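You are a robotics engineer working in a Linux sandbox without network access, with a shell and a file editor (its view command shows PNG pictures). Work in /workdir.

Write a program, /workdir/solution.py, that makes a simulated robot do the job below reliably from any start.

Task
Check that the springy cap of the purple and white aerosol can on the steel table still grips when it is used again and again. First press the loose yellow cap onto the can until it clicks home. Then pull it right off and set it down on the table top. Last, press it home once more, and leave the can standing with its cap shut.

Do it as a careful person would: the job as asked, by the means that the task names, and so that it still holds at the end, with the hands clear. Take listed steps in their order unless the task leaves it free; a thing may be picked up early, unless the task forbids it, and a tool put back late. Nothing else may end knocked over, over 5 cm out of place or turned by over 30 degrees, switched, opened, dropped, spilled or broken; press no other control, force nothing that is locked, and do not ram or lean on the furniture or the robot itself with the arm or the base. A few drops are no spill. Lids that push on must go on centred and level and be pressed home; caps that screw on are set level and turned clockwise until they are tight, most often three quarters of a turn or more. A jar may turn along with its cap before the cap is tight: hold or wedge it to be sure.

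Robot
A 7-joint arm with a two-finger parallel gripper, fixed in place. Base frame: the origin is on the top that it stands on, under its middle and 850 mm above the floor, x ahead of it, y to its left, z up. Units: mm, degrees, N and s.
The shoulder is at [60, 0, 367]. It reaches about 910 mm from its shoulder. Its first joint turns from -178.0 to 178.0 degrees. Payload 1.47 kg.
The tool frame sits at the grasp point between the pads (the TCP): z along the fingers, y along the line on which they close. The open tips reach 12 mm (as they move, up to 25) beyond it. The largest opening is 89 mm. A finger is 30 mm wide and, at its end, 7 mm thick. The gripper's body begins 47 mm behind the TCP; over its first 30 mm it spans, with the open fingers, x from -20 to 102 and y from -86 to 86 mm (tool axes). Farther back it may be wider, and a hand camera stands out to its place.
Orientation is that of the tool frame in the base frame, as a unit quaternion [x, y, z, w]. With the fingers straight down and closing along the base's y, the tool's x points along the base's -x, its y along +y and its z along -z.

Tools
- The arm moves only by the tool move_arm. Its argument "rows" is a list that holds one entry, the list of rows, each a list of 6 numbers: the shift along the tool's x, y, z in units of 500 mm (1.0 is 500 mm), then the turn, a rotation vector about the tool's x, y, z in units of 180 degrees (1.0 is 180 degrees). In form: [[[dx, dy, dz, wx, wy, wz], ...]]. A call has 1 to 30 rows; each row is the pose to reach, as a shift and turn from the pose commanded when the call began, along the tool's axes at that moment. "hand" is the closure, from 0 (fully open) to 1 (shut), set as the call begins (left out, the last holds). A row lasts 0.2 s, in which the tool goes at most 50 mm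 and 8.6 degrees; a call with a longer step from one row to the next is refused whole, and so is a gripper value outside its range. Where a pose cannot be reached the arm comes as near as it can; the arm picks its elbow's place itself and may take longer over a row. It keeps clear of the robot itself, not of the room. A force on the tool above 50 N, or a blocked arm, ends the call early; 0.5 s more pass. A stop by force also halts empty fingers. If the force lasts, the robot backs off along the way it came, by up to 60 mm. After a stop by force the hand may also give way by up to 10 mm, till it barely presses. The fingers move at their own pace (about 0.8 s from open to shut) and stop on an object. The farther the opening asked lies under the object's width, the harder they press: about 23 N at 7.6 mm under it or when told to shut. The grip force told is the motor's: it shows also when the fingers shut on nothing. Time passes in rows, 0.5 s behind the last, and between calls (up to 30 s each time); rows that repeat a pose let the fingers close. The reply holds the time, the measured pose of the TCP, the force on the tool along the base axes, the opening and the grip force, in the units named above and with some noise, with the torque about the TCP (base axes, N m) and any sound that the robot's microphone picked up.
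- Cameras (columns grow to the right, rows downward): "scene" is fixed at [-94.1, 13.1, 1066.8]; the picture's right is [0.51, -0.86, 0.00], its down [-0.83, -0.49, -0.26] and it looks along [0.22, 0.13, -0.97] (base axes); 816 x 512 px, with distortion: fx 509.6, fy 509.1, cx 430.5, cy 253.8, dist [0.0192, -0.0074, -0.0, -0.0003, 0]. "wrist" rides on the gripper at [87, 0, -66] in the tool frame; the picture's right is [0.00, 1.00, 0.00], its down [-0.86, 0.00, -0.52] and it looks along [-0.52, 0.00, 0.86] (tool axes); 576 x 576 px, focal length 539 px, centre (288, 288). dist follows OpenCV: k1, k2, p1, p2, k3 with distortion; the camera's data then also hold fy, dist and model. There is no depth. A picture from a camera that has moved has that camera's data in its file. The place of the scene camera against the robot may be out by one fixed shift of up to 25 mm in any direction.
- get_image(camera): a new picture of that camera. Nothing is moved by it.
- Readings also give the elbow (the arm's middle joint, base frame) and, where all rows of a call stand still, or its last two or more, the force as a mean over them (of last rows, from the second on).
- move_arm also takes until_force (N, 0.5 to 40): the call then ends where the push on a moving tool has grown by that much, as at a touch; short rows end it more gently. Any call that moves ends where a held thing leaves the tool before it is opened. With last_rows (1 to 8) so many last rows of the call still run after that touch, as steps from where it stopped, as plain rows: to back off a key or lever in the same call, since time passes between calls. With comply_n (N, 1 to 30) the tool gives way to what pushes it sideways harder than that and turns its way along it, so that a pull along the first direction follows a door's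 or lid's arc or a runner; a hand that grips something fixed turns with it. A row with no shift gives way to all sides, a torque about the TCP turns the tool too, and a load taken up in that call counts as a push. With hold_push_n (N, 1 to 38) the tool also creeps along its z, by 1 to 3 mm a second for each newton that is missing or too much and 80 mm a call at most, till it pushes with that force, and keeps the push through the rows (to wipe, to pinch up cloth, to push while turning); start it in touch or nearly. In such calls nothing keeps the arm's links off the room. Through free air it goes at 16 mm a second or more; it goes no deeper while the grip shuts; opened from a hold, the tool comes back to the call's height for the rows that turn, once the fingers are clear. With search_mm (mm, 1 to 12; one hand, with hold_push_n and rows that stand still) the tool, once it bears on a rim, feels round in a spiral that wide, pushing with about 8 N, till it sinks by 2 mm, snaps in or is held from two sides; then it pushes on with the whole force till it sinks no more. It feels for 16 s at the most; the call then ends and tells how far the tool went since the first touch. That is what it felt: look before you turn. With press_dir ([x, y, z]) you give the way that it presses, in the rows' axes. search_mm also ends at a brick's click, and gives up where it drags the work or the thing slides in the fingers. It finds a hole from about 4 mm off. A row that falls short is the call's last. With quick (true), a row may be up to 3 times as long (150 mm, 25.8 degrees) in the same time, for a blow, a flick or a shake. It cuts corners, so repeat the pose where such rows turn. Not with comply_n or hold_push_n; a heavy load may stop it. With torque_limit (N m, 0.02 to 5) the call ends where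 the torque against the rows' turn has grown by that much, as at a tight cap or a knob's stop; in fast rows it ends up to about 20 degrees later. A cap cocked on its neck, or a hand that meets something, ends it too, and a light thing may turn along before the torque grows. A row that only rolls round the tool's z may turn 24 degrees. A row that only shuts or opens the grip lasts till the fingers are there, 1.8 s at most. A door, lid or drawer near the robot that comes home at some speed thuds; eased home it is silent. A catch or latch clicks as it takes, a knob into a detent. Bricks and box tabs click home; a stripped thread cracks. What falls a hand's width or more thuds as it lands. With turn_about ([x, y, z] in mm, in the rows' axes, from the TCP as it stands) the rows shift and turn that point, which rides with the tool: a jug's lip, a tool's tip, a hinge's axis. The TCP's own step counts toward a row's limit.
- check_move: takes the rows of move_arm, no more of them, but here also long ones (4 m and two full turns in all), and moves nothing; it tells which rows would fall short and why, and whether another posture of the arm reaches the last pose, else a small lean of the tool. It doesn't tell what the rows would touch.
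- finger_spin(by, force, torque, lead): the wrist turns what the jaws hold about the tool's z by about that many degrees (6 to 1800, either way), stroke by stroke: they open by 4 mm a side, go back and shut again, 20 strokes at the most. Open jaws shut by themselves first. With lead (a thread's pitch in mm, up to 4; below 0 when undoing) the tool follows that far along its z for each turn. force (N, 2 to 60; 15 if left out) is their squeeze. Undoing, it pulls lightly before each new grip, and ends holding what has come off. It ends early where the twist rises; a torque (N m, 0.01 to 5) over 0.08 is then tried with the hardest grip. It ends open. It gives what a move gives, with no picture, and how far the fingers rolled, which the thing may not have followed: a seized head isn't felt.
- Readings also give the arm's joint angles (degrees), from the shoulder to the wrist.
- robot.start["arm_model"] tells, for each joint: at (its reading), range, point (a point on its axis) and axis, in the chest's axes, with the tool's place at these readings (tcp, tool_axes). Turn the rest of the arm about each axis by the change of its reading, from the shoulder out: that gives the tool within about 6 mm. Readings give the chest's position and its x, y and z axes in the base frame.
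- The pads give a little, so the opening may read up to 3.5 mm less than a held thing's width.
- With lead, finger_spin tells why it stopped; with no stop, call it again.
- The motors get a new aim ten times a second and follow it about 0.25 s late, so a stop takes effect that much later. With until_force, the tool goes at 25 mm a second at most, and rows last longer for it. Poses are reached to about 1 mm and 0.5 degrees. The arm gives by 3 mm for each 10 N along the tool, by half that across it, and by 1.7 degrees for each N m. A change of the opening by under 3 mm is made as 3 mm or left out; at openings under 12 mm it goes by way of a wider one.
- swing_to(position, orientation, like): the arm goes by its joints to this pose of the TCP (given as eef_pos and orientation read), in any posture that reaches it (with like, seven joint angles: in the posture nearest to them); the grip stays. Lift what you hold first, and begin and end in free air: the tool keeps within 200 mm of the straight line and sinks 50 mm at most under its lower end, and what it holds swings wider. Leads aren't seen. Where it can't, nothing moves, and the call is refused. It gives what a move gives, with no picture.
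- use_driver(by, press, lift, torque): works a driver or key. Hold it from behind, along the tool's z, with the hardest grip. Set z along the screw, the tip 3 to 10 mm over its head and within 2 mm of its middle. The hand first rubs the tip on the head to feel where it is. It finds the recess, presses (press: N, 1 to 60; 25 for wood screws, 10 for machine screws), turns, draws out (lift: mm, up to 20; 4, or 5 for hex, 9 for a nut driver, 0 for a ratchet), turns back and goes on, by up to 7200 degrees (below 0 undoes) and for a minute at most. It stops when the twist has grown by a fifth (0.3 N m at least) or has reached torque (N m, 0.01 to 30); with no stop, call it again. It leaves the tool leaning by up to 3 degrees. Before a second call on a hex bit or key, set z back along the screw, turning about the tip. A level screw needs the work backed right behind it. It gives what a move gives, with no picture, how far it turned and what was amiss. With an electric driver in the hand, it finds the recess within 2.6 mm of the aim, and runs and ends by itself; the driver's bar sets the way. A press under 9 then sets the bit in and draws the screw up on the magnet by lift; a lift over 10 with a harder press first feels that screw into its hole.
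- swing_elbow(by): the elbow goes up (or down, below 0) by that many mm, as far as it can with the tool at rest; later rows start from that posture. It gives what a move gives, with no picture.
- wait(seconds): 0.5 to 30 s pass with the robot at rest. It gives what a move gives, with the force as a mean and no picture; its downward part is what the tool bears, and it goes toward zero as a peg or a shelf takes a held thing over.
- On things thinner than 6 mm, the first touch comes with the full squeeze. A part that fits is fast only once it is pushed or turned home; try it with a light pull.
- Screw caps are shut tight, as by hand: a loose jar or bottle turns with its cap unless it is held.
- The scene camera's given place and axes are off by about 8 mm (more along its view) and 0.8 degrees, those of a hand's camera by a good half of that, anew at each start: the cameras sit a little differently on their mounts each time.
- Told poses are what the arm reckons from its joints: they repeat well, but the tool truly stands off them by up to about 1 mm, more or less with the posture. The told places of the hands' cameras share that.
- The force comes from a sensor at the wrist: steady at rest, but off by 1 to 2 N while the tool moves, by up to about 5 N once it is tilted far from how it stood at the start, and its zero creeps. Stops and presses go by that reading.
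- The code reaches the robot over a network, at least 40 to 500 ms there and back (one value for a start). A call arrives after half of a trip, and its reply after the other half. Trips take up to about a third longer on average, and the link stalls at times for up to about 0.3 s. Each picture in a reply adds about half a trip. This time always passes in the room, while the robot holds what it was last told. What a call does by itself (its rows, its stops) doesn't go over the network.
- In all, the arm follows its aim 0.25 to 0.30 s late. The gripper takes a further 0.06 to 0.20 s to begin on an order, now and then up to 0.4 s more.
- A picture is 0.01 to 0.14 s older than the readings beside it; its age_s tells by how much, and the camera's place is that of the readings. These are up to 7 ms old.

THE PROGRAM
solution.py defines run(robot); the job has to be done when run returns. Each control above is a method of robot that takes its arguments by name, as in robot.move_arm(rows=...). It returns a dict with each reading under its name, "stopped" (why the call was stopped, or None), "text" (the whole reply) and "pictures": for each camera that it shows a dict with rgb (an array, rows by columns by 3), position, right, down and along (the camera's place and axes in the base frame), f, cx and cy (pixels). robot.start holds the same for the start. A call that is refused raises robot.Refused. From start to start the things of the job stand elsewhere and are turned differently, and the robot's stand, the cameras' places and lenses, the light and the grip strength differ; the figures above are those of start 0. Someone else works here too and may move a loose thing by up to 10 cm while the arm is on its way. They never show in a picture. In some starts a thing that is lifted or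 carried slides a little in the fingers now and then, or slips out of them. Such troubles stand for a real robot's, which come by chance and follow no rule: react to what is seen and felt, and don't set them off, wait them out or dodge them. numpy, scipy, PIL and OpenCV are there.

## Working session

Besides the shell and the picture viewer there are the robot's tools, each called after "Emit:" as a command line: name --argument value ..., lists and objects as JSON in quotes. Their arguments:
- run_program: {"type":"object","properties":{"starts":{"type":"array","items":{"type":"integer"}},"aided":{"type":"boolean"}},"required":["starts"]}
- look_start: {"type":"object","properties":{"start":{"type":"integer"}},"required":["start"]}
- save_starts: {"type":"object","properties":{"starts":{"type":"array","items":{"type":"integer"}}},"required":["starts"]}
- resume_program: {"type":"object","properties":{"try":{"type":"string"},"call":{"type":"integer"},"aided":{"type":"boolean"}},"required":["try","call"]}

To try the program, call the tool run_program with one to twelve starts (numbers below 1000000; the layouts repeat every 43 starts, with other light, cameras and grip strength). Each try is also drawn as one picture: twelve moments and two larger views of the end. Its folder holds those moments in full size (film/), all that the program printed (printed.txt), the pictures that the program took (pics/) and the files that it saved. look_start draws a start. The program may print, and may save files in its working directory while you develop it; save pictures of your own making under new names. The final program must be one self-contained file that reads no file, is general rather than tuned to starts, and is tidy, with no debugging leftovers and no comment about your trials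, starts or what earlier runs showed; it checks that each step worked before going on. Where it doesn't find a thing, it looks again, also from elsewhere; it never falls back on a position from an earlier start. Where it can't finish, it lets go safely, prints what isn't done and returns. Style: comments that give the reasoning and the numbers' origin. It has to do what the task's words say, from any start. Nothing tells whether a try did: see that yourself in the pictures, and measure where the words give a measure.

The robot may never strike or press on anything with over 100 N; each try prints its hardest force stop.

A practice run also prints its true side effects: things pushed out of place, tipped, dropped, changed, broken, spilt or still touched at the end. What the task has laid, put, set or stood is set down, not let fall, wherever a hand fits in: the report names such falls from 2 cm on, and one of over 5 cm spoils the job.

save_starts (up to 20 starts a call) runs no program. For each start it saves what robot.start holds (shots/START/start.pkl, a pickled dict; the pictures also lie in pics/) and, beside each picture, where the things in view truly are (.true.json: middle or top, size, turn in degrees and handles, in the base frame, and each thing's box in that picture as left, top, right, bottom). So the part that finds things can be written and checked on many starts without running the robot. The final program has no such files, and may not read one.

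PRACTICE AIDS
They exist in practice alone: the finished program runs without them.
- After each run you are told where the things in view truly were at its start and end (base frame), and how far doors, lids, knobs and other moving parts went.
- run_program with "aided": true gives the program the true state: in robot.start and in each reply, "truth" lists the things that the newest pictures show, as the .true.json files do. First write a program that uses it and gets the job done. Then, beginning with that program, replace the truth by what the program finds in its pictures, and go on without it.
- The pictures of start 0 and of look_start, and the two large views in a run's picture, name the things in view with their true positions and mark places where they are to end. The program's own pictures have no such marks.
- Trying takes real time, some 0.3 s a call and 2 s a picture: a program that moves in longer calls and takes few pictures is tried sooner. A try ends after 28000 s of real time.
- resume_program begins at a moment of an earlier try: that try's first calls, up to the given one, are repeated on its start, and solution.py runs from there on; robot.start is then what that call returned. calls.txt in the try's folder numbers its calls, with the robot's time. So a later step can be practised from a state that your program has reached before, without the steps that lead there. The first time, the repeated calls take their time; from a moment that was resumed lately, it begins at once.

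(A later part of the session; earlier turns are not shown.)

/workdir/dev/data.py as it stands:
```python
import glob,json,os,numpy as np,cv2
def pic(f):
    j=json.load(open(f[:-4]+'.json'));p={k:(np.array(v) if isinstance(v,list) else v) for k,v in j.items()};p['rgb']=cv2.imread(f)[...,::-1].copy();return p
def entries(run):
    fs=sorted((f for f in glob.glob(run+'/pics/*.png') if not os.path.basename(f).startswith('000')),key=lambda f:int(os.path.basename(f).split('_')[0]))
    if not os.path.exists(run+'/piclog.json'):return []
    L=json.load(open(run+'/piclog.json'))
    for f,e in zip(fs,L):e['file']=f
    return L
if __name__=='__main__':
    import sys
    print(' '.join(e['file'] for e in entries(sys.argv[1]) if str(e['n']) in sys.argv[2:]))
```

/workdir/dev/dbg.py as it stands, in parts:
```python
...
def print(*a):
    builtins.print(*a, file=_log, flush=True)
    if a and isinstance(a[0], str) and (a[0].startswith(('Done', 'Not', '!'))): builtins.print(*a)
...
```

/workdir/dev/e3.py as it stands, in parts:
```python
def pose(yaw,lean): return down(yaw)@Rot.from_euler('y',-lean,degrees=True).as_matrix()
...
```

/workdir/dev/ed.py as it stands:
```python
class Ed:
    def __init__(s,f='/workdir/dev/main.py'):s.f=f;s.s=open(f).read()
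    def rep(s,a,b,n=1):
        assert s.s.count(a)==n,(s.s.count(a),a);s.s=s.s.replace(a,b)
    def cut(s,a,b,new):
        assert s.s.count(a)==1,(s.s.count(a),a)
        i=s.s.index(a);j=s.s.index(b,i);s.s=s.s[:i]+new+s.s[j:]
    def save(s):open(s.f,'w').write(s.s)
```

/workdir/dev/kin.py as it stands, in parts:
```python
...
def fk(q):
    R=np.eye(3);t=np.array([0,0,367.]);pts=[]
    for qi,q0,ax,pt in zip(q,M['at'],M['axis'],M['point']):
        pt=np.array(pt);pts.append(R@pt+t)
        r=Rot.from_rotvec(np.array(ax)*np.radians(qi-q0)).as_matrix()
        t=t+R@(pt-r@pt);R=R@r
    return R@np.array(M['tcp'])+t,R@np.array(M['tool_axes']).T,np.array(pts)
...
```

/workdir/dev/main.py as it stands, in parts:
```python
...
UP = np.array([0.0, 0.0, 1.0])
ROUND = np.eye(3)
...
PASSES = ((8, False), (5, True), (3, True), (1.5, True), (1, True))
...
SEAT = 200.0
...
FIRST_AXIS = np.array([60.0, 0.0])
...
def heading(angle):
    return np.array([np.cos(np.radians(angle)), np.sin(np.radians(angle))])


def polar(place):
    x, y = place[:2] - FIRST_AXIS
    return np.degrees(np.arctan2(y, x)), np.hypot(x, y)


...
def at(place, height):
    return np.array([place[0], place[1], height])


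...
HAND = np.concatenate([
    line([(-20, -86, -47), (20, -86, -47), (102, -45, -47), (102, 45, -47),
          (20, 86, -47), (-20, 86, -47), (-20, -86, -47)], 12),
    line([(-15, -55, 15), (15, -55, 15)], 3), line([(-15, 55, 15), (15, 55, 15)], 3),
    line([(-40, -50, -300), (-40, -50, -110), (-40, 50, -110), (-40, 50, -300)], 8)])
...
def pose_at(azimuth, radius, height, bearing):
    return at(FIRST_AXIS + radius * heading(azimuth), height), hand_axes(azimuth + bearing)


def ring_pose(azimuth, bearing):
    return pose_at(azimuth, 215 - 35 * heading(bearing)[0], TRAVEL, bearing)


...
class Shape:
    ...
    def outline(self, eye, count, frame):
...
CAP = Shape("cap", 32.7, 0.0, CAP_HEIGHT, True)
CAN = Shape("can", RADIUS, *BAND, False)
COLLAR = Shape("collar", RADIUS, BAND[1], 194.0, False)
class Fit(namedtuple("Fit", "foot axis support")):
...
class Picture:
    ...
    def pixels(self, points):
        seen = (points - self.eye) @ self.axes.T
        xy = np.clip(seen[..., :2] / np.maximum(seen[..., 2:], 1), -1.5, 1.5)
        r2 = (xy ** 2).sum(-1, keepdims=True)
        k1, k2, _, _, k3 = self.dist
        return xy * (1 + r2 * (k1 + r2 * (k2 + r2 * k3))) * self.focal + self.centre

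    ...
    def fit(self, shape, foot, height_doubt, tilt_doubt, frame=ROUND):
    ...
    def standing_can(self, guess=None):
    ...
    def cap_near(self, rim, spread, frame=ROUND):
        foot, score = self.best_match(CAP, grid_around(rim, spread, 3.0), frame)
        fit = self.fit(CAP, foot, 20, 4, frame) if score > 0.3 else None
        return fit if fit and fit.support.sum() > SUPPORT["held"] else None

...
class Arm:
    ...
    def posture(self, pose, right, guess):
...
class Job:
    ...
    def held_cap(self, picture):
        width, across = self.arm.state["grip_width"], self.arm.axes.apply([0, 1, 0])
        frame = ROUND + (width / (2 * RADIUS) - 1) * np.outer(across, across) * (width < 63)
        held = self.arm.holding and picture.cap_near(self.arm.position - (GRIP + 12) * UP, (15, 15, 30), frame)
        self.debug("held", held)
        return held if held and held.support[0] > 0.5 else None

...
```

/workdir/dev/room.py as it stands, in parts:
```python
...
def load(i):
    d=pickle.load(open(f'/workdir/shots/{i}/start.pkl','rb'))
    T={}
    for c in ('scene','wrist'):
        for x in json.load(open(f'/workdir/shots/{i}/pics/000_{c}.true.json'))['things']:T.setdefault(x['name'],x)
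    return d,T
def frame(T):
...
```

View /workdir/dev/m.jpg

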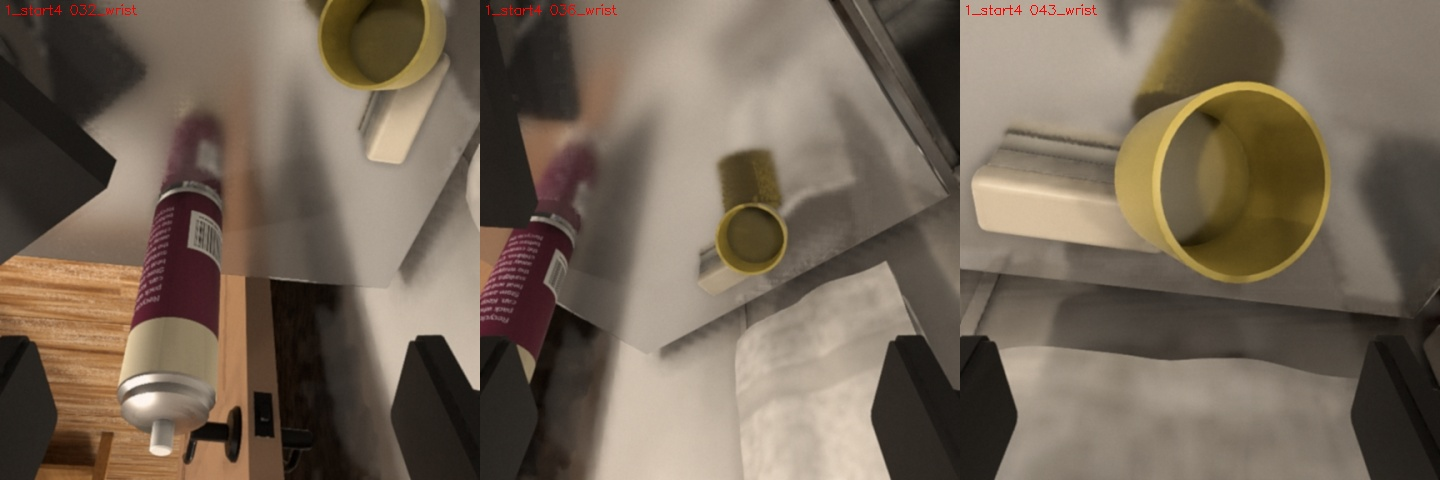

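```bash
cd /workdir && sed -n 12,75p runs/051_start6/printed.txt | cut -c1-170 | grep -v "swing_to\|draw_in"; sed -n 1,16p runs/051_start12/printed.txt | cut -c1-200
```

```text
     can None
     cap 0.99 [ 55.9 271.6  -1.4] [ 0.2 -0. ] sup [0.  0.9 0.9 0.3]
10 t17 press_cap/pick_cap/grasp_cap [ 56.1 271.5  94.9] F [-0.2  0.   0.1] w 88.8 g 0.1   
11 t21 press_cap/pick_cap/grasp_cap [ 55.3 271.3  33.3] F [-0.7 -0.1  0. ] w 88.8 g 0.2   
12 t23 press_cap/pick_cap/grasp_cap/grip [ 55.3 271.3  33.8] F [-0.5 -0.2  0.9] w 61.2 g 6.0   
13 t24 press_cap/pick_cap/grasp_cap [ 56.1 272.2  77.4] F [-0.3 -0.1  0. ] w 61.2 g 5.5   
17 t33 press_cap/go_over [256.8 231.1 305.1] F [ 0.3  0.1 -0.3] w 60.7 g 4.3 [  83  -50  -31  158  -30   58 -156]  
18 press_cap/line_up PIC wrist [('aer', [263.0, 233.0, 115.0], 0), ('lid', [258.0, 234.0, 301.0], 1)]
     held [256.4 233.3 267.8] [-0.4  1.3] sup [1.  0.7 0.  0.9]
     can [259.9 228.4   2. ] [-0.2  0.5] sup [0.  0.9 0.8 0.9 1.  0.6 0.6 0.9]
     diff [-2.7  3.2 65.8]
19 t35 press_cap/line_up [259.3 227.9 257.1] F [ 0.3 -0.4 -0.1] w 64.4 g 12.8   
20 press_cap/line_up PIC wrist [('aer', [263.0, 233.0, 115.0], 0), ('lid', [261.0, 231.0, 254.0], 1)]
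     held [260.3 231.4 218. ] [-0.5  1. ] sup [1.  0.8 0.  0.9]
     can [260.6 229.7  -1.3] [-0.2  0.5] sup [0.2 1.  0.8 0.9 1.  0.9 0.5 0.9]
     diff [ 0.3 -0.1 19.3]
21 t40 press_cap [261.  230.2 233. ] F [-1.6  1.3 14.6] w 64.9 g 27.3   ['heard: snap']
22 t43 press_cap/release/grip [260.9 230.2 233. ] F [0.2 0.  0.3] w 88.8 g 0.1   
23 t44 press_cap/release [258.7 228.6 287.6] F [ 0.2  0.3 -0.2] w 88.8 g 0.0   
24 pull_cap/grip_can/over_shut_can PIC wrist [('aer', [263.0, 233.0, 115.0], 0), ('lid', [263.0, 233.0, 230.0], 0)]
     can [259.6 228.    1.6] [-0.2  0.4] sup [0.  1.  0.8 0.9 0.9 0.8 0.6 0.9]
     seated [262.1 233.4 192.8] [-0.3  0.5] sup [0.5 0.9 1.  1. ]
     diff [ 3.2  4.  -8.8]
25 pull_cap/grip_can/over_shut_can/find PIC scene [('aer', [263.0, 233.0, 115.0], 0), ('lid', [263.0, 233.0, 230.0], 0)]
28 pull_cap/grip_can/over_shut_can/find/note PIC wrist [('aer', [263.0, 233.0, 115.0], 0), ('lid', [263.0, 233.0, 230.0], 0)]
     can [256.8 231.   -4.6] [-0.2  0.5] sup [1.  1.  0.8 0.9 0.9 1.  0.6 1. ]
     seated [263.1 232.9 190.3] [1.2 0.6] sup [1. 1. 1. 1.]
     diff [ 6.9  0.2 -5.1]
     cap 0.99 [263.1 232.9 190.3] [1.2 0.6] sup [1. 1. 1. 1.]
31 t54 pull_cap/grip_can/over_shut_can/go_over [257.2 231.3 295. ] F [ 0.7 -0.1  0.3] w 88.8 g 0.1 [  83  -49  -32  160  -31   56 -155]  
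32 pull_cap/grip_can/over_shut_can PIC wrist [('aer', [263.0, 233.0, 115.0], 0), ('lid', [263.0, 233.0, 230.0], 0)]
     can [259.5 228.    1.6] [-0.2  0.5] sup [0.  0.9 0.8 1.  0.9 0.7 0.6 0.9]
     seated [262.  233.4 192.7] [-0.4  0.4] sup [0.7 1.  1.  1. ]
     diff [ 3.2  3.8 -8.9]
33 pull_cap/grip_can/over_shut_can/find PIC scene [('aer', [263.0, 233.0, 115.0], 0), ('lid', [263.0, 233.0, 230.0], 0)]
36 pull_cap/grip_can/over_shut_can/find/note PIC wrist [('aer', [263.0, 233.0, 115.0], 0), ('lid', [263.0, 233.0, 230.0], 0)]
     can [256.5 231.1  -4.5] [-0.3  0.5] sup [1.  1.  0.8 0.8 0.9 1.  0.5 1. ]
     seated [262.9 233.1 190.2] [1.1 0.6] sup [1. 1. 1. 1.]
     diff [ 7.2  0.3 -5.3]
     cap 0.98 [262.9 233.1 190.2] [1.1 0.6] sup [1. 1. 1. 1.]
39 t65 pull_cap/grip_can/over_shut_can/go_over [257.2 231.6 295.6] F [0.4 0.2 0.4] w 88.8 g 0.1 [  83  -49  -32  160  -31   56 -155]  
40 pull_cap/grip_can/over_shut_can PIC wrist [('aer', [263.0, 233.0, 115.0], 0), ('lid', [263.0, 233.0, 230.0], 0)]
     can [259.7 228.    1.9] [-0.2  0.5] sup [0.  0.9 0.8 0.9 0.9 0.6 0.6 0.9]
     seated [262.2 233.4 192.8] [-0.3  0.3] sup [0.7 0.9 1.  1. ]
     diff [ 3.2  3.9 -9. ]
41 pull_cap/grip_can/over_shut_can/find PIC scene [('aer', [263.0, 233.0, 115.0], 0), ('lid', [263.0, 233.0, 230.0], 0)]
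44 pull_cap/grip_can/over_shut_can/find/note PIC wrist [('aer', [263.0, 233.0, 115.0], 0), ('lid', [263.0, 233.0, 230.0], 0)]
     can [256.6 230.9  -4.3] [-0.2  0.5] sup [1.  1.  0.7 0.8 0.8 1.  0.5 1. ]
     seated [263.3 233.  190.2] [1.  0.6] sup [1. 1. 1. 1.]
     diff [ 7.5  0.3 -5.5]
     cap 0.98 [263.3 233.  190.2] [1.  0.6] sup [1. 1. 1. 1.]
47 t74 pull_cap/grip_can/over_shut_can/go_over [257.  230.5 295.5] F [0.3 0.  0.1] w 88.8 g 0.0 [  83  -49  -32  160  -31   56 -155]  
48 pull_cap/grip_can/over_shut_can PIC wrist [('aer', [263.0, 233.0, 115.0], 0), ('lid', [263.0, 233.0, 230.0], 0)]
1 find PIC scene [('aer', [366.0, -81.0, 115.0], 0)]
2 t4 find/draw_in [ 274.1 -119.5  319.5] F [ 0.1 -0.1  0. ] w 88.8 g 0.0   
3 find REFUSED swing_to it found no way there; nothing moved [-90. -26.   0.  71.  -0. 148.  -0.]
4 t8 find/swing_to [  60.1 -150.1  660.3] F [ 0.3  0.4 -0.3] w 88.8 g 0.1 [-91 -29   0  82   0 139   0]  
5 t10 find/swing_to [185.1   0.4 695. ] F [-0.2  0.2 -0.2] w 88.8 g 0.0 [  0 -26   0  71   0 148   0]  
6 t13 find/swing_to [248.7  18.9 591.4] F [0.1 0.1 0. ] w 88.8 g 0.0 [ 13 -36  -1 102  -4 123 -27] the arm was blocked; the commanded pose is now the measured one 
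7 find PIC scene [('aer', [366.0, -81.0, 115.0], 0)]
8 t15 find/swing_to [260.1  15.6 558. ] F [ 0.3  0.1 -0.3] w 88.8 g 0.0 [ 15 -40  -2 111  -6 115 -35] the arm was blocked (hand on something outside); the commanded p 
9 find PIC scene [('aer', [366.0, -81.0, 115.0], 0)]
10 t18 find/swing_to [270.  -48.6 319.8] F [ 0.4 -0.1  0.3] w 88.8 g 0.0 [  1 -54  -1 159 -13  78 -74]  
11 find/note PIC wrist [('aer', [366.0, -81.0, 115.0], 0), ('lid', [230.0, 100.0, 30.0], 0)]
     can [367.7 -78.7   6. ] [-0.2 -0.1] sup [0.3 0.5 0.8 0.3 0.8 1.  0.1 0. ]
     seated None
     cap 0.00 None
12 find PIC scene [('aer', [366.0, -81.0, 115.0], 0), ('lid', [230.0, 100.0, 30.0], 0)]
13 t22 find/swing_to [155.8 192.5 319.5] F [ 0.1 -0.3 -0.2] w 88.8 g 0.0 [ 75 -54   1 159 -12  77 -75]  
```

```bash
cd /workdir/dev && python3 - <<'E'
import json,glob,collections
c=collections.Counter()
for f in glob.glob('../shots/*/pics/*.json'):
    if 'true' in f: continue
    j=json.load(open(f)); c[(f.split('_')[-1], j.get('model'), 'dist' in j, tuple(sorted(j)))]+=1
for k,v in c.items(): print(k,v)
print(open(glob.glob('../runs/051_start6/pics/*wrist.json')[3]).read())
E
cat t13.py room.py; python3 t13.py
```

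```text
('wrist.json', None, False, ('age_s', 'along', 'cx', 'cy', 'down', 'f', 'position', 'right')) 45
('scene.json', 'radial', True, ('age_s', 'along', 'cx', 'cy', 'dist', 'down', 'f', 'fy', 'model', 'position', 'right')) 45
{"position": [-29.4, 219.5, 366.8], "right": [0.0427, 0.9991, -0.0006], "down": [0.7312, -0.0308, 0.6815], "along": [0.6809, -0.0296, -0.7319], "f": 539.3, "cx": 288.0, "cy": 288.0, "age_s": 0.046}
from room import load,frame,ids,proj
from main import *
np.set_printoptions(precision=0,suppress=True,linewidth=200)
def boxgap(P,lo,hi):
    b=np.maximum(np.array(lo)-P,P-np.array(hi));return (np.linalg.norm(np.maximum(b,0),axis=1)+np.minimum(b.max(1),0)).min()
for i in ids[:42]:
    d,T=load(i);o,R,a=frame(T);f=lambda p:(np.array(p)[...,:2]-o)@R
    lv=T.get('lever of the door to the golf den');p=np.array(d['eef_pos']);ax=Rotation.from_quat(d['orientation'])
    yaw=np.degrees(np.arctan2(ax.apply([0,1,0])[0],-ax.apply([0,1,0])[1]));az,r=polar(p);b=wrap(yaw-az)
    H=f(ax.apply(HAND)+p)
    print('%2d'%i,'a%4.0f'%a,'base',p,'az %4.0f r %3.0f b %4.0f'%(az,r,b),'room',f(p),'xmax %.0f ymax %.0f'%tuple(H.max(0)),'J1',f([60,0]),'lev',lv and f(lv['pivot']),'q',np.array(d['joint angles'])[:3])
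import pickle,json,glob,os,numpy as np,cv2
def load(i):
    d=pickle.load(open(f'/workdir/shots/{i}/start.pkl','rb'))
    T={}
    for c in ('scene','wrist'):
        for x in json.load(open(f'/workdir/shots/{i}/pics/000_{c}.true.json'))['things']:T.setdefault(x['name'],x)
    return d,T
def frame(T):
    # room frame: origin cap, y toward wall
    if 'lid' in T:
        a=np.radians(T['lid']['yaw']);o=np.array(T['lid']['centre'][:2])
    elif 'steel side table' in T:
        t=T['steel side table'];a=np.radians(t['yaw']);R=np.array([[np.cos(a),-np.sin(a)],[np.sin(a),np.cos(a)]]);o=np.array(t['top'][:2])+R@[-53,110]
    else:
        t=T['white hand towel'];c=np.array(t['own_corners']);v=c[1,:2]-c[0,:2];a=np.radians(round(np.degrees(np.arctan2(v[1],v[0]))/45)*45)
        R=np.array([[np.cos(a),-np.sin(a)],[np.sin(a),np.cos(a)]]);o=np.array(t['centre'][:2])-R@[-7.5,168]
    R=np.array([[np.cos(a),-np.sin(a)],[np.sin(a),np.cos(a)]])
    return o,R,np.degrees(a)
def proj(p,P):
    q=np.asarray(P,float)-p['position'];x=q@p['right'];y=q@p['down'];z=q@p['along'];x=x/z;y=y/z
    if 'dist' in p:
        k1,k2,p1,p2,k3=p['dist'];r=x*x+y*y;s=1+k1*r+k2*r*r+k3*r**3
        x,y=x*s+2*p1*x*y+p2*(r+2*x*x),y*s+p1*(r+2*y*y)+2*p2*x*y
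    return np.stack([p['f']*x+p['cx'],p.get('fy',p['f'])*y+p['cy']],-1)
ids=sorted(int(os.path.basename(p)) for p in glob.glob('/workdir/shots/*') if os.path.exists(p+'/start.pkl'))
if __name__=='__main__':
    for i in ids:
        d,T=load(i);o,R,a=frame(T);f=lambda p:np.round(R.T@(np.array(p[:2])-o)).astype(int)
        can=np.array(T['aerosol can']['centre'][:2])
        lv=T.get('lever of the door to the golf den')
        print(i,'yaw',a,'cap',np.round(o),'r %.0f'%np.hypot(*(o-[60,0])),'can',can,'r %.0f'%np.hypot(*(can-[60,0])),'| room: can',f(can),'d %.0f'%np.hypot(*f(can)),'J1',f([60,0]),'eef',f(d['eef_pos']),d['eef_pos'][2],'lev',lv and f(lv['pivot']),'q',np.round(d['joint angles']).astype(int))
 0 a -45 base [392. 131. 452.] az   22 r 357 b  159 room [334. 140.] xmax 410 ymax 215 J1 [ 193. -188.] lev [480.  68.] q [ 61. -28. -30.]
 1 a-135 base [ 347. -196.  468.] az  -34 r 348 b -146 room [ -6. 104.] xmax 98 ymax 179 J1 [  58. -238.] lev None q [-42. -25.   6.]
 2 a -45 base [150.  24. 188.] az   15 r  93 b    3 room [ 239. -157.] xmax 333 ymax -37 J1 [ 192. -238.] lev [479.  68.] q [  9. -58.   6.]
 3 a -45 base [238. 214. 370.] az   50 r 279 b  130 room [118.  40.] xmax 193 ymax 115 J1 [ 143. -238.] lev None q [ 41. -40.   7.]
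 4 a-135 base [ 366. -141.  381.] az  -25 r 337 b -155 room [-58.  78.] xmax 46 ymax 153 J1 [  58. -238.] lev None q [-32. -28.   6.]
 5 a -90 base [340. 194. 425.] az   35 r 341 b  145 room [-94.  60.] xmax -8 ymax 100 J1 [ 100. -220.] lev None q [ 54. -28. -15.]
 6 a -45 base [147. 284. 462.] az   73 r 297 b  107 room [53. 75.] xmax 128 ymax 150 J1 [ 193. -187.] lev None q [ 64. -35.   6.]
 7 a -45 base [237. 312. 435.] az   60 r 358 b  120 room [ 97. 108.] xmax 172 ymax 183 J1 [ 192. -238.] lev None q [ 52. -24.   6.]
 8 a-180 base [ 100. -344.  427.] az  -83 r 346 b  -97 room [-0. 64.] xmax 102 ymax 150 J1 [  40. -280.] lev None q [-90. -26.   6.]
 9 a -45 base [101. 387. 471.] az   84 r 389 b   96 room [-101.   65.] xmax -26 ymax 140 J1 [ 143. -238.] lev None q [ 77. -17.   6.]
10 a-180 base [ 276. -293.  416.] az  -54 r 364 b -126 room [-176.   13.] xmax -74 ymax 99 J1 [  40. -280.] lev None q [-59. -22.   4.]
11 a -45 base [390. 102. 372.] az   17 r 345 b  163 room [304.  68.] xmax 379 ymax 143 J1 [ 143. -237.] lev [480.  68.] q [ 85. -47. -50.]
12 a -90 base [ 371. -174.  383.] az  -29 r 356 b -151 room [274. 141.] xmax 360 ymax 181 J1 [ 100. -170.] lev [480.  68.] q [-40. -24.   9.]
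13 a -90 base [ 394. -306.  440.] az  -42 r 453 b -138 room [306. 114.] xmax 392 ymax 154 J1 [  -0. -220.] lev [480.  67.] q [-29.  -5. -13.]
14 a -90 base [382. -88. 403.] az  -15 r 334 b -165 room [ 88. 102.] xmax 174 ymax 142 J1 [  -0. -220.] lev None q [-33. -30.  14.]
15 a 180 base [  61. -315.  341.] az  -90 r 315 b  -90 room [89. 85.] xmax 191 ymax 171 J1 [  90. -230.] lev None q [-96. -32.   5.]
16 a -90 base [ 420. -193.  387.] az  -28 r 409 b -152 room [243. 140.] xmax 329 ymax 180 J1 [  50. -220.] lev [480.  67.] q [-49. -14.  19.]
17 a -45 base [383.  89. 378.] az   15 r 335 b  165 room [308.  54.] xmax 383 ymax 129 J1 [ 143. -237.] lev [480.  68.] q [ 76. -44. -45.]
18 a -90 base [ 127. -431.  444.] az  -81 r 436 b  -99 room [ 431. -153.] xmax 517 ymax -113 J1 [  -0. -220.] lev [480.  67.] q [-83.  -8.   2.]
19 a -45 base [315. 232. 461.] az   42 r 345 b  138 room [159. 108.] xmax 234 ymax 183 J1 [ 143. -237.] lev None q [ 44. -25.  -2.]
20 a -45 base [392.  -3. 396.] az   -1 r 332 b -180 room [380.  -5.] xmax 455 ymax 70 J1 [ 142. -238.] lev [480.  67.] q [ 81. -62. -50.]
21 a-135 base [ -98. -453.  408.] az -109 r 479 b  -71 room [389. -29.] xmax 493 ymax 46 J1 [ -42. -238.] lev [480.  67.] q [-109.   -0.    0.]
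22 a -90 base [320.  11. 465.] az    2 r 260 b  178 room [89. 90.] xmax 175 ymax 130 J1 [ 100. -170.] lev None q [ 57. -53. -30.]
23 a-135 base [ 226. -227.  438.] az  -54 r 281 b -126 room [ 1. 40.] xmax 105 ymax 115 J1 [ -42. -238.] lev None q [-62. -39.   6.]
24 a-135 base [ 308. -242.  463.] az  -44 r 347 b -135 room [-47. 109.] xmax 57 ymax 184 J1 [ -42. -238.] lev None q [-34. -25.  -8.]
25 a -90 base [357. 276. 420.] az   43 r 405 b  137 room [-176.   77.] xmax -90 ymax 117 J1 [ 100. -220.] lev None q [ 37. -14.   5.]
26 a -45 base [175. 268. 390.] az   67 r 292 b  113 room [-17.  33.] xmax 58 ymax 108 J1 [  92. -238.] lev None q [ 59. -37.   6.]
27 a -45 base [185. 345. 430.] az   70 r 367 b  110 room [-64.  95.] xmax 11 ymax 170 J1 [  92. -238.] lev None q [ 63. -22.   6.]
28 a -45 base [124. 343. 469.] az   79 r 349 b  101 room [-5. 50.] xmax 70 ymax 125 J1 [ 192. -238.] lev None q [ 70. -25.   7.]
29 a -90 base [ 415. -242.  382.] az  -34 r 430 b -146 room [242. 135.] xmax 328 ymax 175 J1 [  -0. -220.] lev [480.  67.] q [-46.  -9.  10.]
30 a -90 base [320.  11. 464.] az    2 r 260 b  178 room [89. 90.] xmax 175 ymax 131 J1 [ 100. -170.] lev None q [ 57. -53. -30.]
31 a -45 base [336. 201. 380.] az   36 r 341 b  144 room [245. 100.] xmax 320 ymax 174 J1 [ 192. -238.] lev [479.  68.] q [ 52. -28. -13.]
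32 a-135 base [  19. -320.  428.] az  -97 r 322 b  -83 room [312. -40.] xmax 416 ymax 35 J1 [  57. -237.] lev [479.  67.] q [-104.  -31.    5.]
33 a -45 base [439.  69. 401.] az   10 r 386 b  170 room [362.  80.] xmax 438 ymax 155 J1 [ 143. -237.] lev [480.  68.] q [ 86. -41. -56.]
34 a-135 base [394. -36. 415.] az   -6 r 336 b -174 room [-153.   24.] xmax -49 ymax 99 J1 [  58. -238.] lev None q [ 70. -54. -48.]
35 a-135 base [ 305. -245.  367.] az  -45 r 346 b -135 room [107. 109.] xmax 211 ymax 184 J1 [ 107. -238.] lev None q [-51. -26.   5.]
36 a -90 base [389.  46. 440.] az    8 r 332 b  172 room [-46. 109.] xmax 40 ymax 149 J1 [  -0. -220.] lev None q [ 77. -48. -44.]
37 a -90 base [ 437. -152.  361.] az  -22 r 406 b -158 room [202. 157.] xmax 288 ymax 197 J1 [  50. -220.] lev [480.  67.] q [-46. -14.  21.]
38 a-135 base [ 160. -398.  456.] az  -76 r 410 b -104 room [168. 114.] xmax 272 ymax 189 J1 [ -42. -238.] lev None q [-80. -13.   4.]
40 a -90 base [313.  70. 465.] az   16 r 263 b  164 room [30. 83.] xmax 116 ymax 123 J1 [ 100. -170.] lev None q [ 66. -50. -28.]
41 a-180 base [-200. -389.  419.] az -124 r 468 b  -56 room [350. 109.] xmax 452 ymax 195 J1 [  90. -280.] lev [480.  68.] q [-126.   -2.    2.]
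42 a-135 base [  49. -389.  391.] az  -92 r 389 b  -88 room [342.  80.] xmax 446 ymax 155 J1 [  59. -187.] lev [481.  68.] q [-96. -17.   4.]
```

```bash
cd /workdir/dev && cat > t14.py <<'E'
from kin import *
import main
from main import pose_at, ring_pose, HAND, FIRST_AXIS, Arm
class R: start={'arm_model':M,'chest position':[0,0,367.]}
A=Arm(R)
def q(pose,b,right): return A.posture(pose,right,[main.polar(pose[0])[0],-40,0,130,0,100,-b])
def env(q0,q1):
    out=[]
    for t in np.linspace(0,1,21):
        P,Rm,pts=fk(q0+t*(q1-q0));H=HAND[:-24]@Rm.T+P
        balls=[(pts[5],60),(pts[6],50)]+[(P-Rm[:,2]*d,50) for d in (60,120,180,240)]+[(pts[3]+(pts[5]-pts[3])*s,55) for s in(.3,.6)]
        r=[np.hypot(*(p[:2]-FIRST_AXIS))+rad for p,rad in balls if 775-rad<p[2]<905+rad and p[0]>60-1e3*(P[0]<100)]+[np.hypot(*(p[:2]-FIRST_AXIS)) for p in H if 740<p[2]<905]
        out.append(max(r+[0]))
    return np.array(out)
hi=q(pose_at(0,125,695,0),0,False);print('hi',hi)
ring=q(ring_pose(20,90),90,False);print(env(hi,ring))
for r,z in((140,450),(125,500),(125,450),(150,420)):
    v=q(pose_at(0,r,z,0),0,False);print(r,z,v,'\n',env(hi,v),'\n',env(v,ring))
E
python3 t14.py
```

```text
hi [  0. -26.  -0.  71.   0. 148.   0.]
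[225. 234. 242. 250. 257. 264. 270. 275. 280. 284. 287. 289. 291. 226.   0.   0.   0.   0.   0.   0.   0.]
140 450 [  0. -55.  -0. 136.   0. 111.   0.] 
 [225. 227. 229. 232. 233. 235. 237. 238. 239. 241. 241. 242. 243. 243. 243. 243. 243. 242. 179. 178.   0.] 
 [0 0 0 0 0 0 0 0 0 0 0 0 0 0 0 0 0 0 0 0 0]
125 500 [  0. -53.  -0. 127.   0. 119.   0.] 
 [225. 226. 226. 227. 227. 228. 228. 228. 229. 229. 229. 229. 229. 228. 228. 228. 227. 227. 226. 226. 225.] 
 [225. 230. 171. 175. 179.   0.   0.   0.   0.   0.   0.   0.   0.   0.   0.   0.   0.   0.   0.   0.   0.]
125 450 [  0. -58.   0. 137.   0. 113.   0.] 
 [225. 226. 227. 228. 229. 230. 230. 231. 231. 231. 231. 231. 231. 231. 230. 230. 229. 228. 164. 163.   0.] 
 [0 0 0 0 0 0 0 0 0 0 0 0 0 0 0 0 0 0 0 0 0]
150 420 [  0. -55.  -0. 141.   0. 106.   0.] 
 [225. 229. 232. 235. 238. 241. 244. 246. 248. 250. 251. 252. 253. 254. 254. 254. 191. 191.   0.   0.   0.] 
 [0 0 0 0 0 0 0 0 0 0 0 0 0 0 0 0 0 0 0 0 0]
```

```bash
cd /workdir/dev && cat > t15.py <<'E'
# seated-cap difference over all runs
import sys
from data import *
from main import *
np.set_printoptions(precision=1,suppress=True,linewidth=200)
for run in sorted(glob.glob('../runs/04[58]*')+glob.glob('../runs/051*')):
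    for e in entries(run):
        T=e['truth']
        if e['cam']=='wrist' and 'over_shut' in e['where'] and len(T)==2:
            P=Picture(pic(e['file']));c=np.array(T['aerosol can']['centre']);can=P.standing_can(c)
            if not can: continue
            seat=can.foot+SEAT*can.axis;cap=P.cap_near(seat,(6,6,12))
            if not cap: continue
            ray=(seat-P.eye)/np.linalg.norm(seat-P.eye);d=cap.foot-seat
            print(run[8:],e['n'],'can',can.foot-at(c,0),np.degrees(can.axis[:2]),'cap',cap.foot-at(c,200),'diff',d,'along %.1f across %.1f'%(d@ray,np.linalg.norm(d-ray*(d@ray))),'f',P.focal[0]);break
E
python3 t15.py
```

```text
048_start1 36 can [ 4.5 -1.1  3.4] [ 0.3 -0.6] cap [ 5.  -3.   1.7] diff [-0.6  0.2 -1.6] along 1.7 across 0.4 f 539.3
048_start27 43 can [-2.3  2.1  4.5] [-0.7 -0.1] cap [-4.8  1.8  4.9] diff [-0.   0.1  0.4] along -0.3 across 0.3 f 539.3
048_start38 28 can [-5.3  3.5 -1. ] [ 0.5 -0.6] cap [-3.5  2.7 -3.5] diff [ 0.2  1.1 -2.5] along 2.7 across 0.5 f 539.3
048_start41 27 can [1.4 2.7 3.4] [-0.4 -0.2] cap [0.2 2.9 0.9] diff [ 0.2  0.9 -2.4] along 2.5 across 0.7 f 539.3
048_start42 26 can [-0.3  2.5  2.7] [ 0.2 -0.4] cap [0.1 1.9 0.8] diff [-0.3  0.8 -1.9] along 2.1 across 0.4 f 539.3
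051_start0 24 can [-1.5 -0.7 -0.9] [0.  0.1] cap [-2.7 -0.1 -3.7] diff [-1.2  0.4 -2.7] along 3.0 across 0.5 f 539.3
051_start10 26 can [-0.8  2.5  2.3] [-0.4 -0.2] cap [-2.6  2.6  0.2] diff [-0.3  0.8 -2.1] along 2.2 across 0.5 f 539.3
051_start12 34 can [-0.9  2.7  4.9] [-0.2 -0.1] cap [-1.2  2.4  4.5] diff [ 0.4 -0.  -0.4] along 0.6 across 0.1 f 539.3
051_start2 26 can [-3.4  3.4 -0.4] [ 0.1 -0.1] cap [-3.5  2.2 -2.3] diff [-0.3 -0.8 -1.9] along 2.0 across 0.4 f 539.3
051_start27 26 can [-3.1  1.8  4.7] [-0.7 -0.1] cap [-5.5  1.6  4.7] diff [-0.   0.1  0. ] along 0.0 across 0.1 f 539.3
051_start41 28 can [1.7 2.7 3.8] [-0.4 -0.2] cap [0.6 2.9 1.4] diff [ 0.2  0.9 -2.4] along 2.5 across 0.6 f 539.3
051_start5 29 can [ 2.5 -1.9  6.5] [ 0.3 -0.2] cap [ 3.3 -2.3  4.9] diff [-0.2  0.2 -1.6] along 1.4 across 0.7 f 539.3
051_start6 24 can [-3.4 -5.   1.6] [-0.2  0.4] cap [-0.9  0.4 -7.2] diff [ 3.2  4.  -8.8] along 10.1 across 1.2 f 539.3
051_start7 26 can [6.9 2.5 3.6] [-0.3 -0. ] cap [6.  2.1 2.8] diff [ 0.  -0.3 -0.7] along 0.7 across 0.4 f 539.3
051_start8 24 can [-3.1 -4.8 10.2] [ 0.2 -0.3] cap [-2.3 -5.   8.3] diff [-0.   0.7 -1.8] along 1.9 across 0.6 f 539.3
051_start9 27 can [2.3 1.6 3.8] [-0.  -0.4] cap [2.1 0.2 3.4] diff [-0.1  0.1 -0.4] along 0.3 across 0.3 f 539.3
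```

```bash
cd /workdir/dev && cat > t16.py <<'E'
import sys
from data import *
from main import *
np.set_printoptions(precision=1,suppress=True,linewidth=200)
out=[]
for a in sys.argv[1:]:
  run,ns=a.split(':');run=glob.glob('../runs/'+run.replace('_','_start'))[0]
  for e in entries(run):
    if str(e['n']) in ns.split(','):
        d=pic(e['file']);P=Picture(d);c=np.array(e['truth']['aerosol can']['centre']);can=P.standing_can(c);seat=can.foot+SEAT*can.axis;cap=P.cap_near(seat,(6,6,12))
        im=cv2.resize(d['rgb'][...,::-1].copy(),None,fx=1.4,fy=1.4)
        for sh,f,col in((CAN,can,(255,0,0)),(COLLAR,can,(255,255,0)),(CAP,cap,(0,0,255)),(CAP,Fit(seat,can.axis,0),(0,255,0))):
            if f:
                Rm=Rotation.align_vectors([f.axis],[UP])[0].as_matrix().T
                for p in P.pixels(sh.outline(P.eye-f.foot,20,Rm)+f.foot).reshape(-1,2):cv2.circle(im,tuple(int(round((x+.5)*1.4-.5)) for x in p),1,col,-1)
        out.append(im)
cv2.imwrite('m.jpg',np.hstack(out))
E
python3 t16.py 051_6:24,28; python3 -c "
import json
for i in (0,6,7,8):
    print([(t['name'],t['size']) for t in json.load(open('/workdir/shots/%d/pics/000_scene.true.json'%i))['things'] if t['name'] in ('lid','aerosol can')])"
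```

```text
[('aerosol can', [66.0, 66.0, 230.0])]
[('aerosol can', [66.0, 66.0, 230.0]), ('lid', [66.0, 66.0, 60.0])]
[('aerosol can', [66.0, 66.0, 230.0]), ('lid', [66.0, 66.0, 60.0])]
[('aerosol can', [66.0, 66.0, 230.0]), ('lid', [66.0, 66.0, 60.0])]
```

View /workdir/dev/m.jpg

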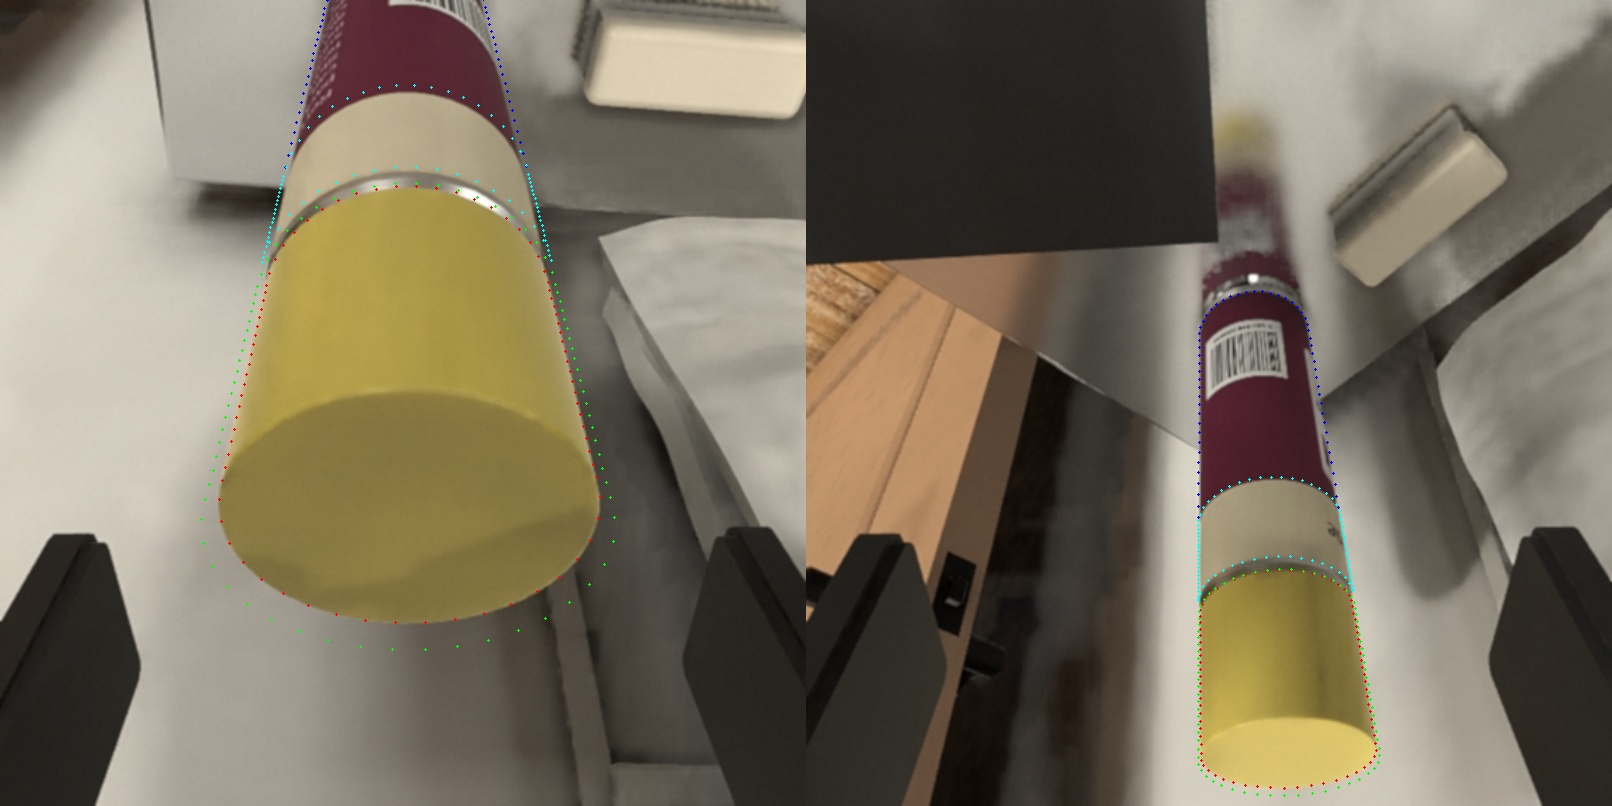

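```bash
cd /workdir/dev && cp main.py main_v4.py && cat > t17.py <<'E'
# line-up error against the truth at the last picture before each press
import sys,importlib
from data import *
M=importlib.import_module(sys.argv[1]);globals().update(vars(M))
np.set_printoptions(precision=1,suppress=True,linewidth=200)
E=[]
for run in sorted(glob.glob('../runs/04[58]*')+glob.glob('../runs/051*')):
    for e in entries(run):
        T=e['truth']
        if e['cam']=='wrist' and 'line_up' in e['where'] and len(T)==2 and e['p'][2]<275 and T['lid']['centre'][2]>235:
            P=Picture(pic(e['file']));c=np.array(T['aerosol can']['centre']);l=np.array(T['lid']['centre']);can=P.standing_can(c)
            J=Job.__new__(Job);J.arm=Arm.__new__(Arm);J.arm.state={'eef_pos':e['p'],'orientation':e['q'],'grip_width':e['w']};J.arm.holding=True
            held=J.held_cap(P)
            if not can or not held: print(run,e['n'],'none');continue
            seat=can.foot+SEAT*can.axis;true=l-30*UP-at(c,200)
            err=held.foot-seat-true;x=heading(J.arm.yaw)
            E.append([err[:2]@x,err[1]*x[0]-err[0]*x[1],err[2]])
E=np.array(E);print(len(E),'mean',E.mean(0),'sd',E.std(0).round(2),'max',abs(E).max(0))
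E
python3 t17.py main_v4; python3 - <<'E'
from ed import Ed
e=Ed()
e.rep('''    def fit(self, shape, foot, height_doubt, tilt_doubt, frame=ROUND):
        pose = np.array([*foot, 0.0, 0.0, 0.0])
        prior, doubt = pose.copy(), np.array([30, 30, height_doubt, tilt_doubt, tilt_doubt, 20])
        for reach, sharp in PASSES:
            turn = Rotation.from_rotvec(pose[3:], degrees=True)
''','''    def fit(self, shape, foot, doubts, frame=ROUND):
        pose = np.array([*foot, 0.0, 0.0])
        prior, doubt = pose.copy(), np.array([30, 30, *doubts])
        tilt = lambda trial: Rotation.from_rotvec(trial[3:] @ frame[:2], degrees=True)
        for reach, sharp in PASSES:
            turn = tilt(pose)
''')
e.rep("points = Rotation.from_rotvec(trial[3:], degrees=True).apply(own[good]) + trial[:3]","points = tilt(trial).apply(own[good]) + trial[:3]")
e.rep("Rotation.from_rotvec(pose[3:], degrees=True).apply(frame[2])","tilt(pose).apply(frame[2])")
e.rep("self.fit(CAN, start, 4, 0.5)","self.fit(CAN, start, (4, 0.5, 0.5))")
e.rep("self.fit(CAP, foot, 20, 4, frame)","self.fit(CAP, foot, (20, 4, 4), frame)")
e.rep("self.fit(CAP, start, 4, 0.5, frame)","self.fit(CAP, start, (4, 0.5 if frame is ROUND else 20, 0.5), frame)")
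e.save()
E
python3 t17.py main; python3 t15.py
```

```text
../runs/045_start27 99 none
../runs/045_start27 101 none
69 mean [-0.5 -0.1 -1.2] sd [2.1 0.6 1.5] max [13.   2.4 10.1]
../runs/045_start27 93 none
../runs/045_start27 95 none
../runs/045_start27 97 none
../runs/045_start27 99 none
../runs/045_start27 101 none
66 mean [-0.2 -0.  -0.9] sd [1.3 0.4 0.9] max [5.3 0.9 4.2]
048_start1 36 can [ 4.5 -1.1  3.3] [ 0.3 -0.6] cap [ 5.  -3.   1.7] diff [-0.5  0.2 -1.6] along 1.6 across 0.4 f 539.3
048_start27 43 can [-2.3  2.1  4.5] [-0.7 -0.1] cap [-4.8  1.8  4.9] diff [-0.   0.1  0.4] along -0.3 across 0.3 f 539.3
048_start38 28 can [-5.2  3.9 -1.5] [ 0.4 -0.7] cap [-3.5  2.7 -3.5] diff [ 0.2  1.1 -2. ] along 2.3 across 0.3 f 539.3
048_start41 27 can [1.4 2.7 3.4] [-0.4 -0.2] cap [0.2 2.9 0.9] diff [ 0.2  0.9 -2.4] along 2.5 across 0.7 f 539.3
048_start42 26 can [-0.3  2.5  2.7] [ 0.2 -0.4] cap [0.1 1.9 0.8] diff [-0.3  0.8 -1.9] along 2.1 across 0.4 f 539.3
051_start0 24 can [-1.5 -0.7 -0.9] [0.  0.1] cap [-2.7 -0.1 -3.7] diff [-1.2  0.4 -2.7] along 3.0 across 0.5 f 539.3
051_start10 26 can [-0.8  2.5  2.3] [-0.4 -0.2] cap [-2.6  2.6  0.2] diff [-0.3  0.8 -2.1] along 2.2 across 0.5 f 539.3
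051_start12 34 can [-0.9  2.7  4.9] [-0.2 -0.1] cap [-1.2  2.4  4.5] diff [ 0.4 -0.  -0.4] along 0.6 across 0.1 f 539.3
051_start2 26 can [-3.5  3.4 -0.5] [ 0.1 -0.1] cap [-3.5  2.2 -2.3] diff [-0.3 -0.7 -1.8] along 1.9 across 0.4 f 539.3
051_start27 26 can [-3.1  1.8  4.7] [-0.7 -0.1] cap [-5.5  1.6  4.7] diff [-0.   0.1  0. ] along 0.0 across 0.1 f 539.3
051_start41 28 can [1.7 2.7 3.8] [-0.4 -0.2] cap [0.6 2.9 1.4] diff [ 0.2  0.9 -2.4] along 2.5 across 0.6 f 539.3
051_start5 29 can [ 2.5 -1.9  6.5] [ 0.3 -0.2] cap [ 3.3 -2.3  4.9] diff [-0.2  0.2 -1.6] along 1.4 across 0.7 f 539.3
051_start6 24 can [-1.2 -2.6 -4.4] [-0.1  0.6] cap [-0.9  0.4 -7.2] diff [ 0.6  1.1 -2.8] along 2.9 across 0.7 f 539.3
051_start7 26 can [6.9 2.5 3.6] [-0.3 -0. ] cap [6.  2.1 2.8] diff [ 0.  -0.3 -0.8] along 0.7 across 0.4 f 539.3
051_start8 24 can [-3.1 -4.8 10.2] [ 0.2 -0.3] cap [-2.3 -5.   8.3] diff [-0.   0.6 -1.8] along 1.8 across 0.6 f 539.3
051_start9 27 can [2.3 1.6 3.8] [-0.  -0.4] cap [2.1 0.2 3.4] diff [-0.1  0.1 -0.4] along 0.3 across 0.3 f 539.3
```

```bash
cd /workdir/dev && sed -i 's/^            E.append(\(.*\))$/            E.append(\1)\n            if abs(E[-1][0])>1.7 or abs(E[-1][2])>2.7:print(run,e["n"],np.array(E[-1]),T["lid"]["tilt"],e["w"],held.support,can.support,e["p"][2])/' t17.py && python3 t17.py main
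```

```text
../runs/045_start27 46 [ 2.4 -0.5 -0.8] 177 57.8 [0.9 0.3 0.  0.6] [0.1 0.9 0.8 0.5 1.  0.8 0.6 0.8] 259.3
../runs/045_start27 48 [ 1.9  0.  -1.1] 178 57.8 [0.8 0.3 0.  0.6] [0.1 0.8 0.8 0.4 1.  0.8 0.6 0.8] 252.9
../runs/045_start27 54 [-1.4 -0.1 -4.2] 177 58.7 [0.7 0.4 0.  0.5] [0.  0.8 0.8 0.4 1.  0.9 0.7 0.9] 249.6
../runs/045_start27 56 [-3.2 -0.3 -3.5] 177 58.7 [0.7 0.5 0.  0.5] [0.  0.9 0.8 0.5 1.  0.9 0.7 0.9] 249.1
../runs/045_start27 58 [-3.4 -0.3 -2.1] 176 58.7 [0.7 0.4 0.  0.5] [0.  0.8 0.9 0.6 1.  0.9 0.6 0.9] 248.3
../runs/045_start27 89 [ 5.3 -0.7  1.9] 175 56.8 [1.  0.1 0.  0.6] [0.  0.8 0.8 0.5 1.  0.8 0.6 0.8] 260.3
../runs/045_start27 91 [ 2.9  0.4 -0.1] 176 57.1 [0.7 0.4 0.  0.6] [0.  0.9 0.8 0.5 1.  0.8 0.3 0.8] 253.1
../runs/045_start27 93 none
../runs/045_start27 95 none
../runs/045_start27 97 none
../runs/045_start27 99 none
../runs/045_start27 101 none
../runs/045_start35 79 [-1.9 -0.1 -1.2] 5 64.4 [1.  0.9 0.  1. ] [0.5 0.7 0.8 0.6 1.  0.8 0.2 0.9] 245.6
../runs/045_start35 81 [-2.6 -0.1 -0.6] 5 64.4 [1.  0.9 0.  1. ] [0.7 0.7 0.8 0.6 1.  0.8 0.2 0.9] 246.4
../runs/048_start1 86 [-0.2  0.4 -3.1] 0 64.7 [0.8 0.1 0.  0.7] [0.2 0.8 0.8 0.7 0.9 0.9 0.1 0.9] 251.9
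../runs/051_start5 145 [-2.3  0.6  0.2] 4 64.3 [1.  0.8 0.  0.8] [0.2 1.  0.9 0.9 1.  1.  0.4 1. ] 251.2
../runs/051_start5 147 [-2.   0.2 -0.5] 4 64.3 [1.  0.8 0.  0.8] [0.3 0.9 0.8 1.  0.9 0.9 0.1 0.9] 254.7
../runs/051_start7 91 [-1.9 -0.3 -0.3] 3 64.4 [1.  0.3 0.  0.8] [0.1 0.9 0.7 1.  0.9 0.9 0.6 0.9] 256.2
66 mean [-0.2 -0.  -0.9] sd [1.3 0.4 0.9] max [5.3 0.9 4.2]
```

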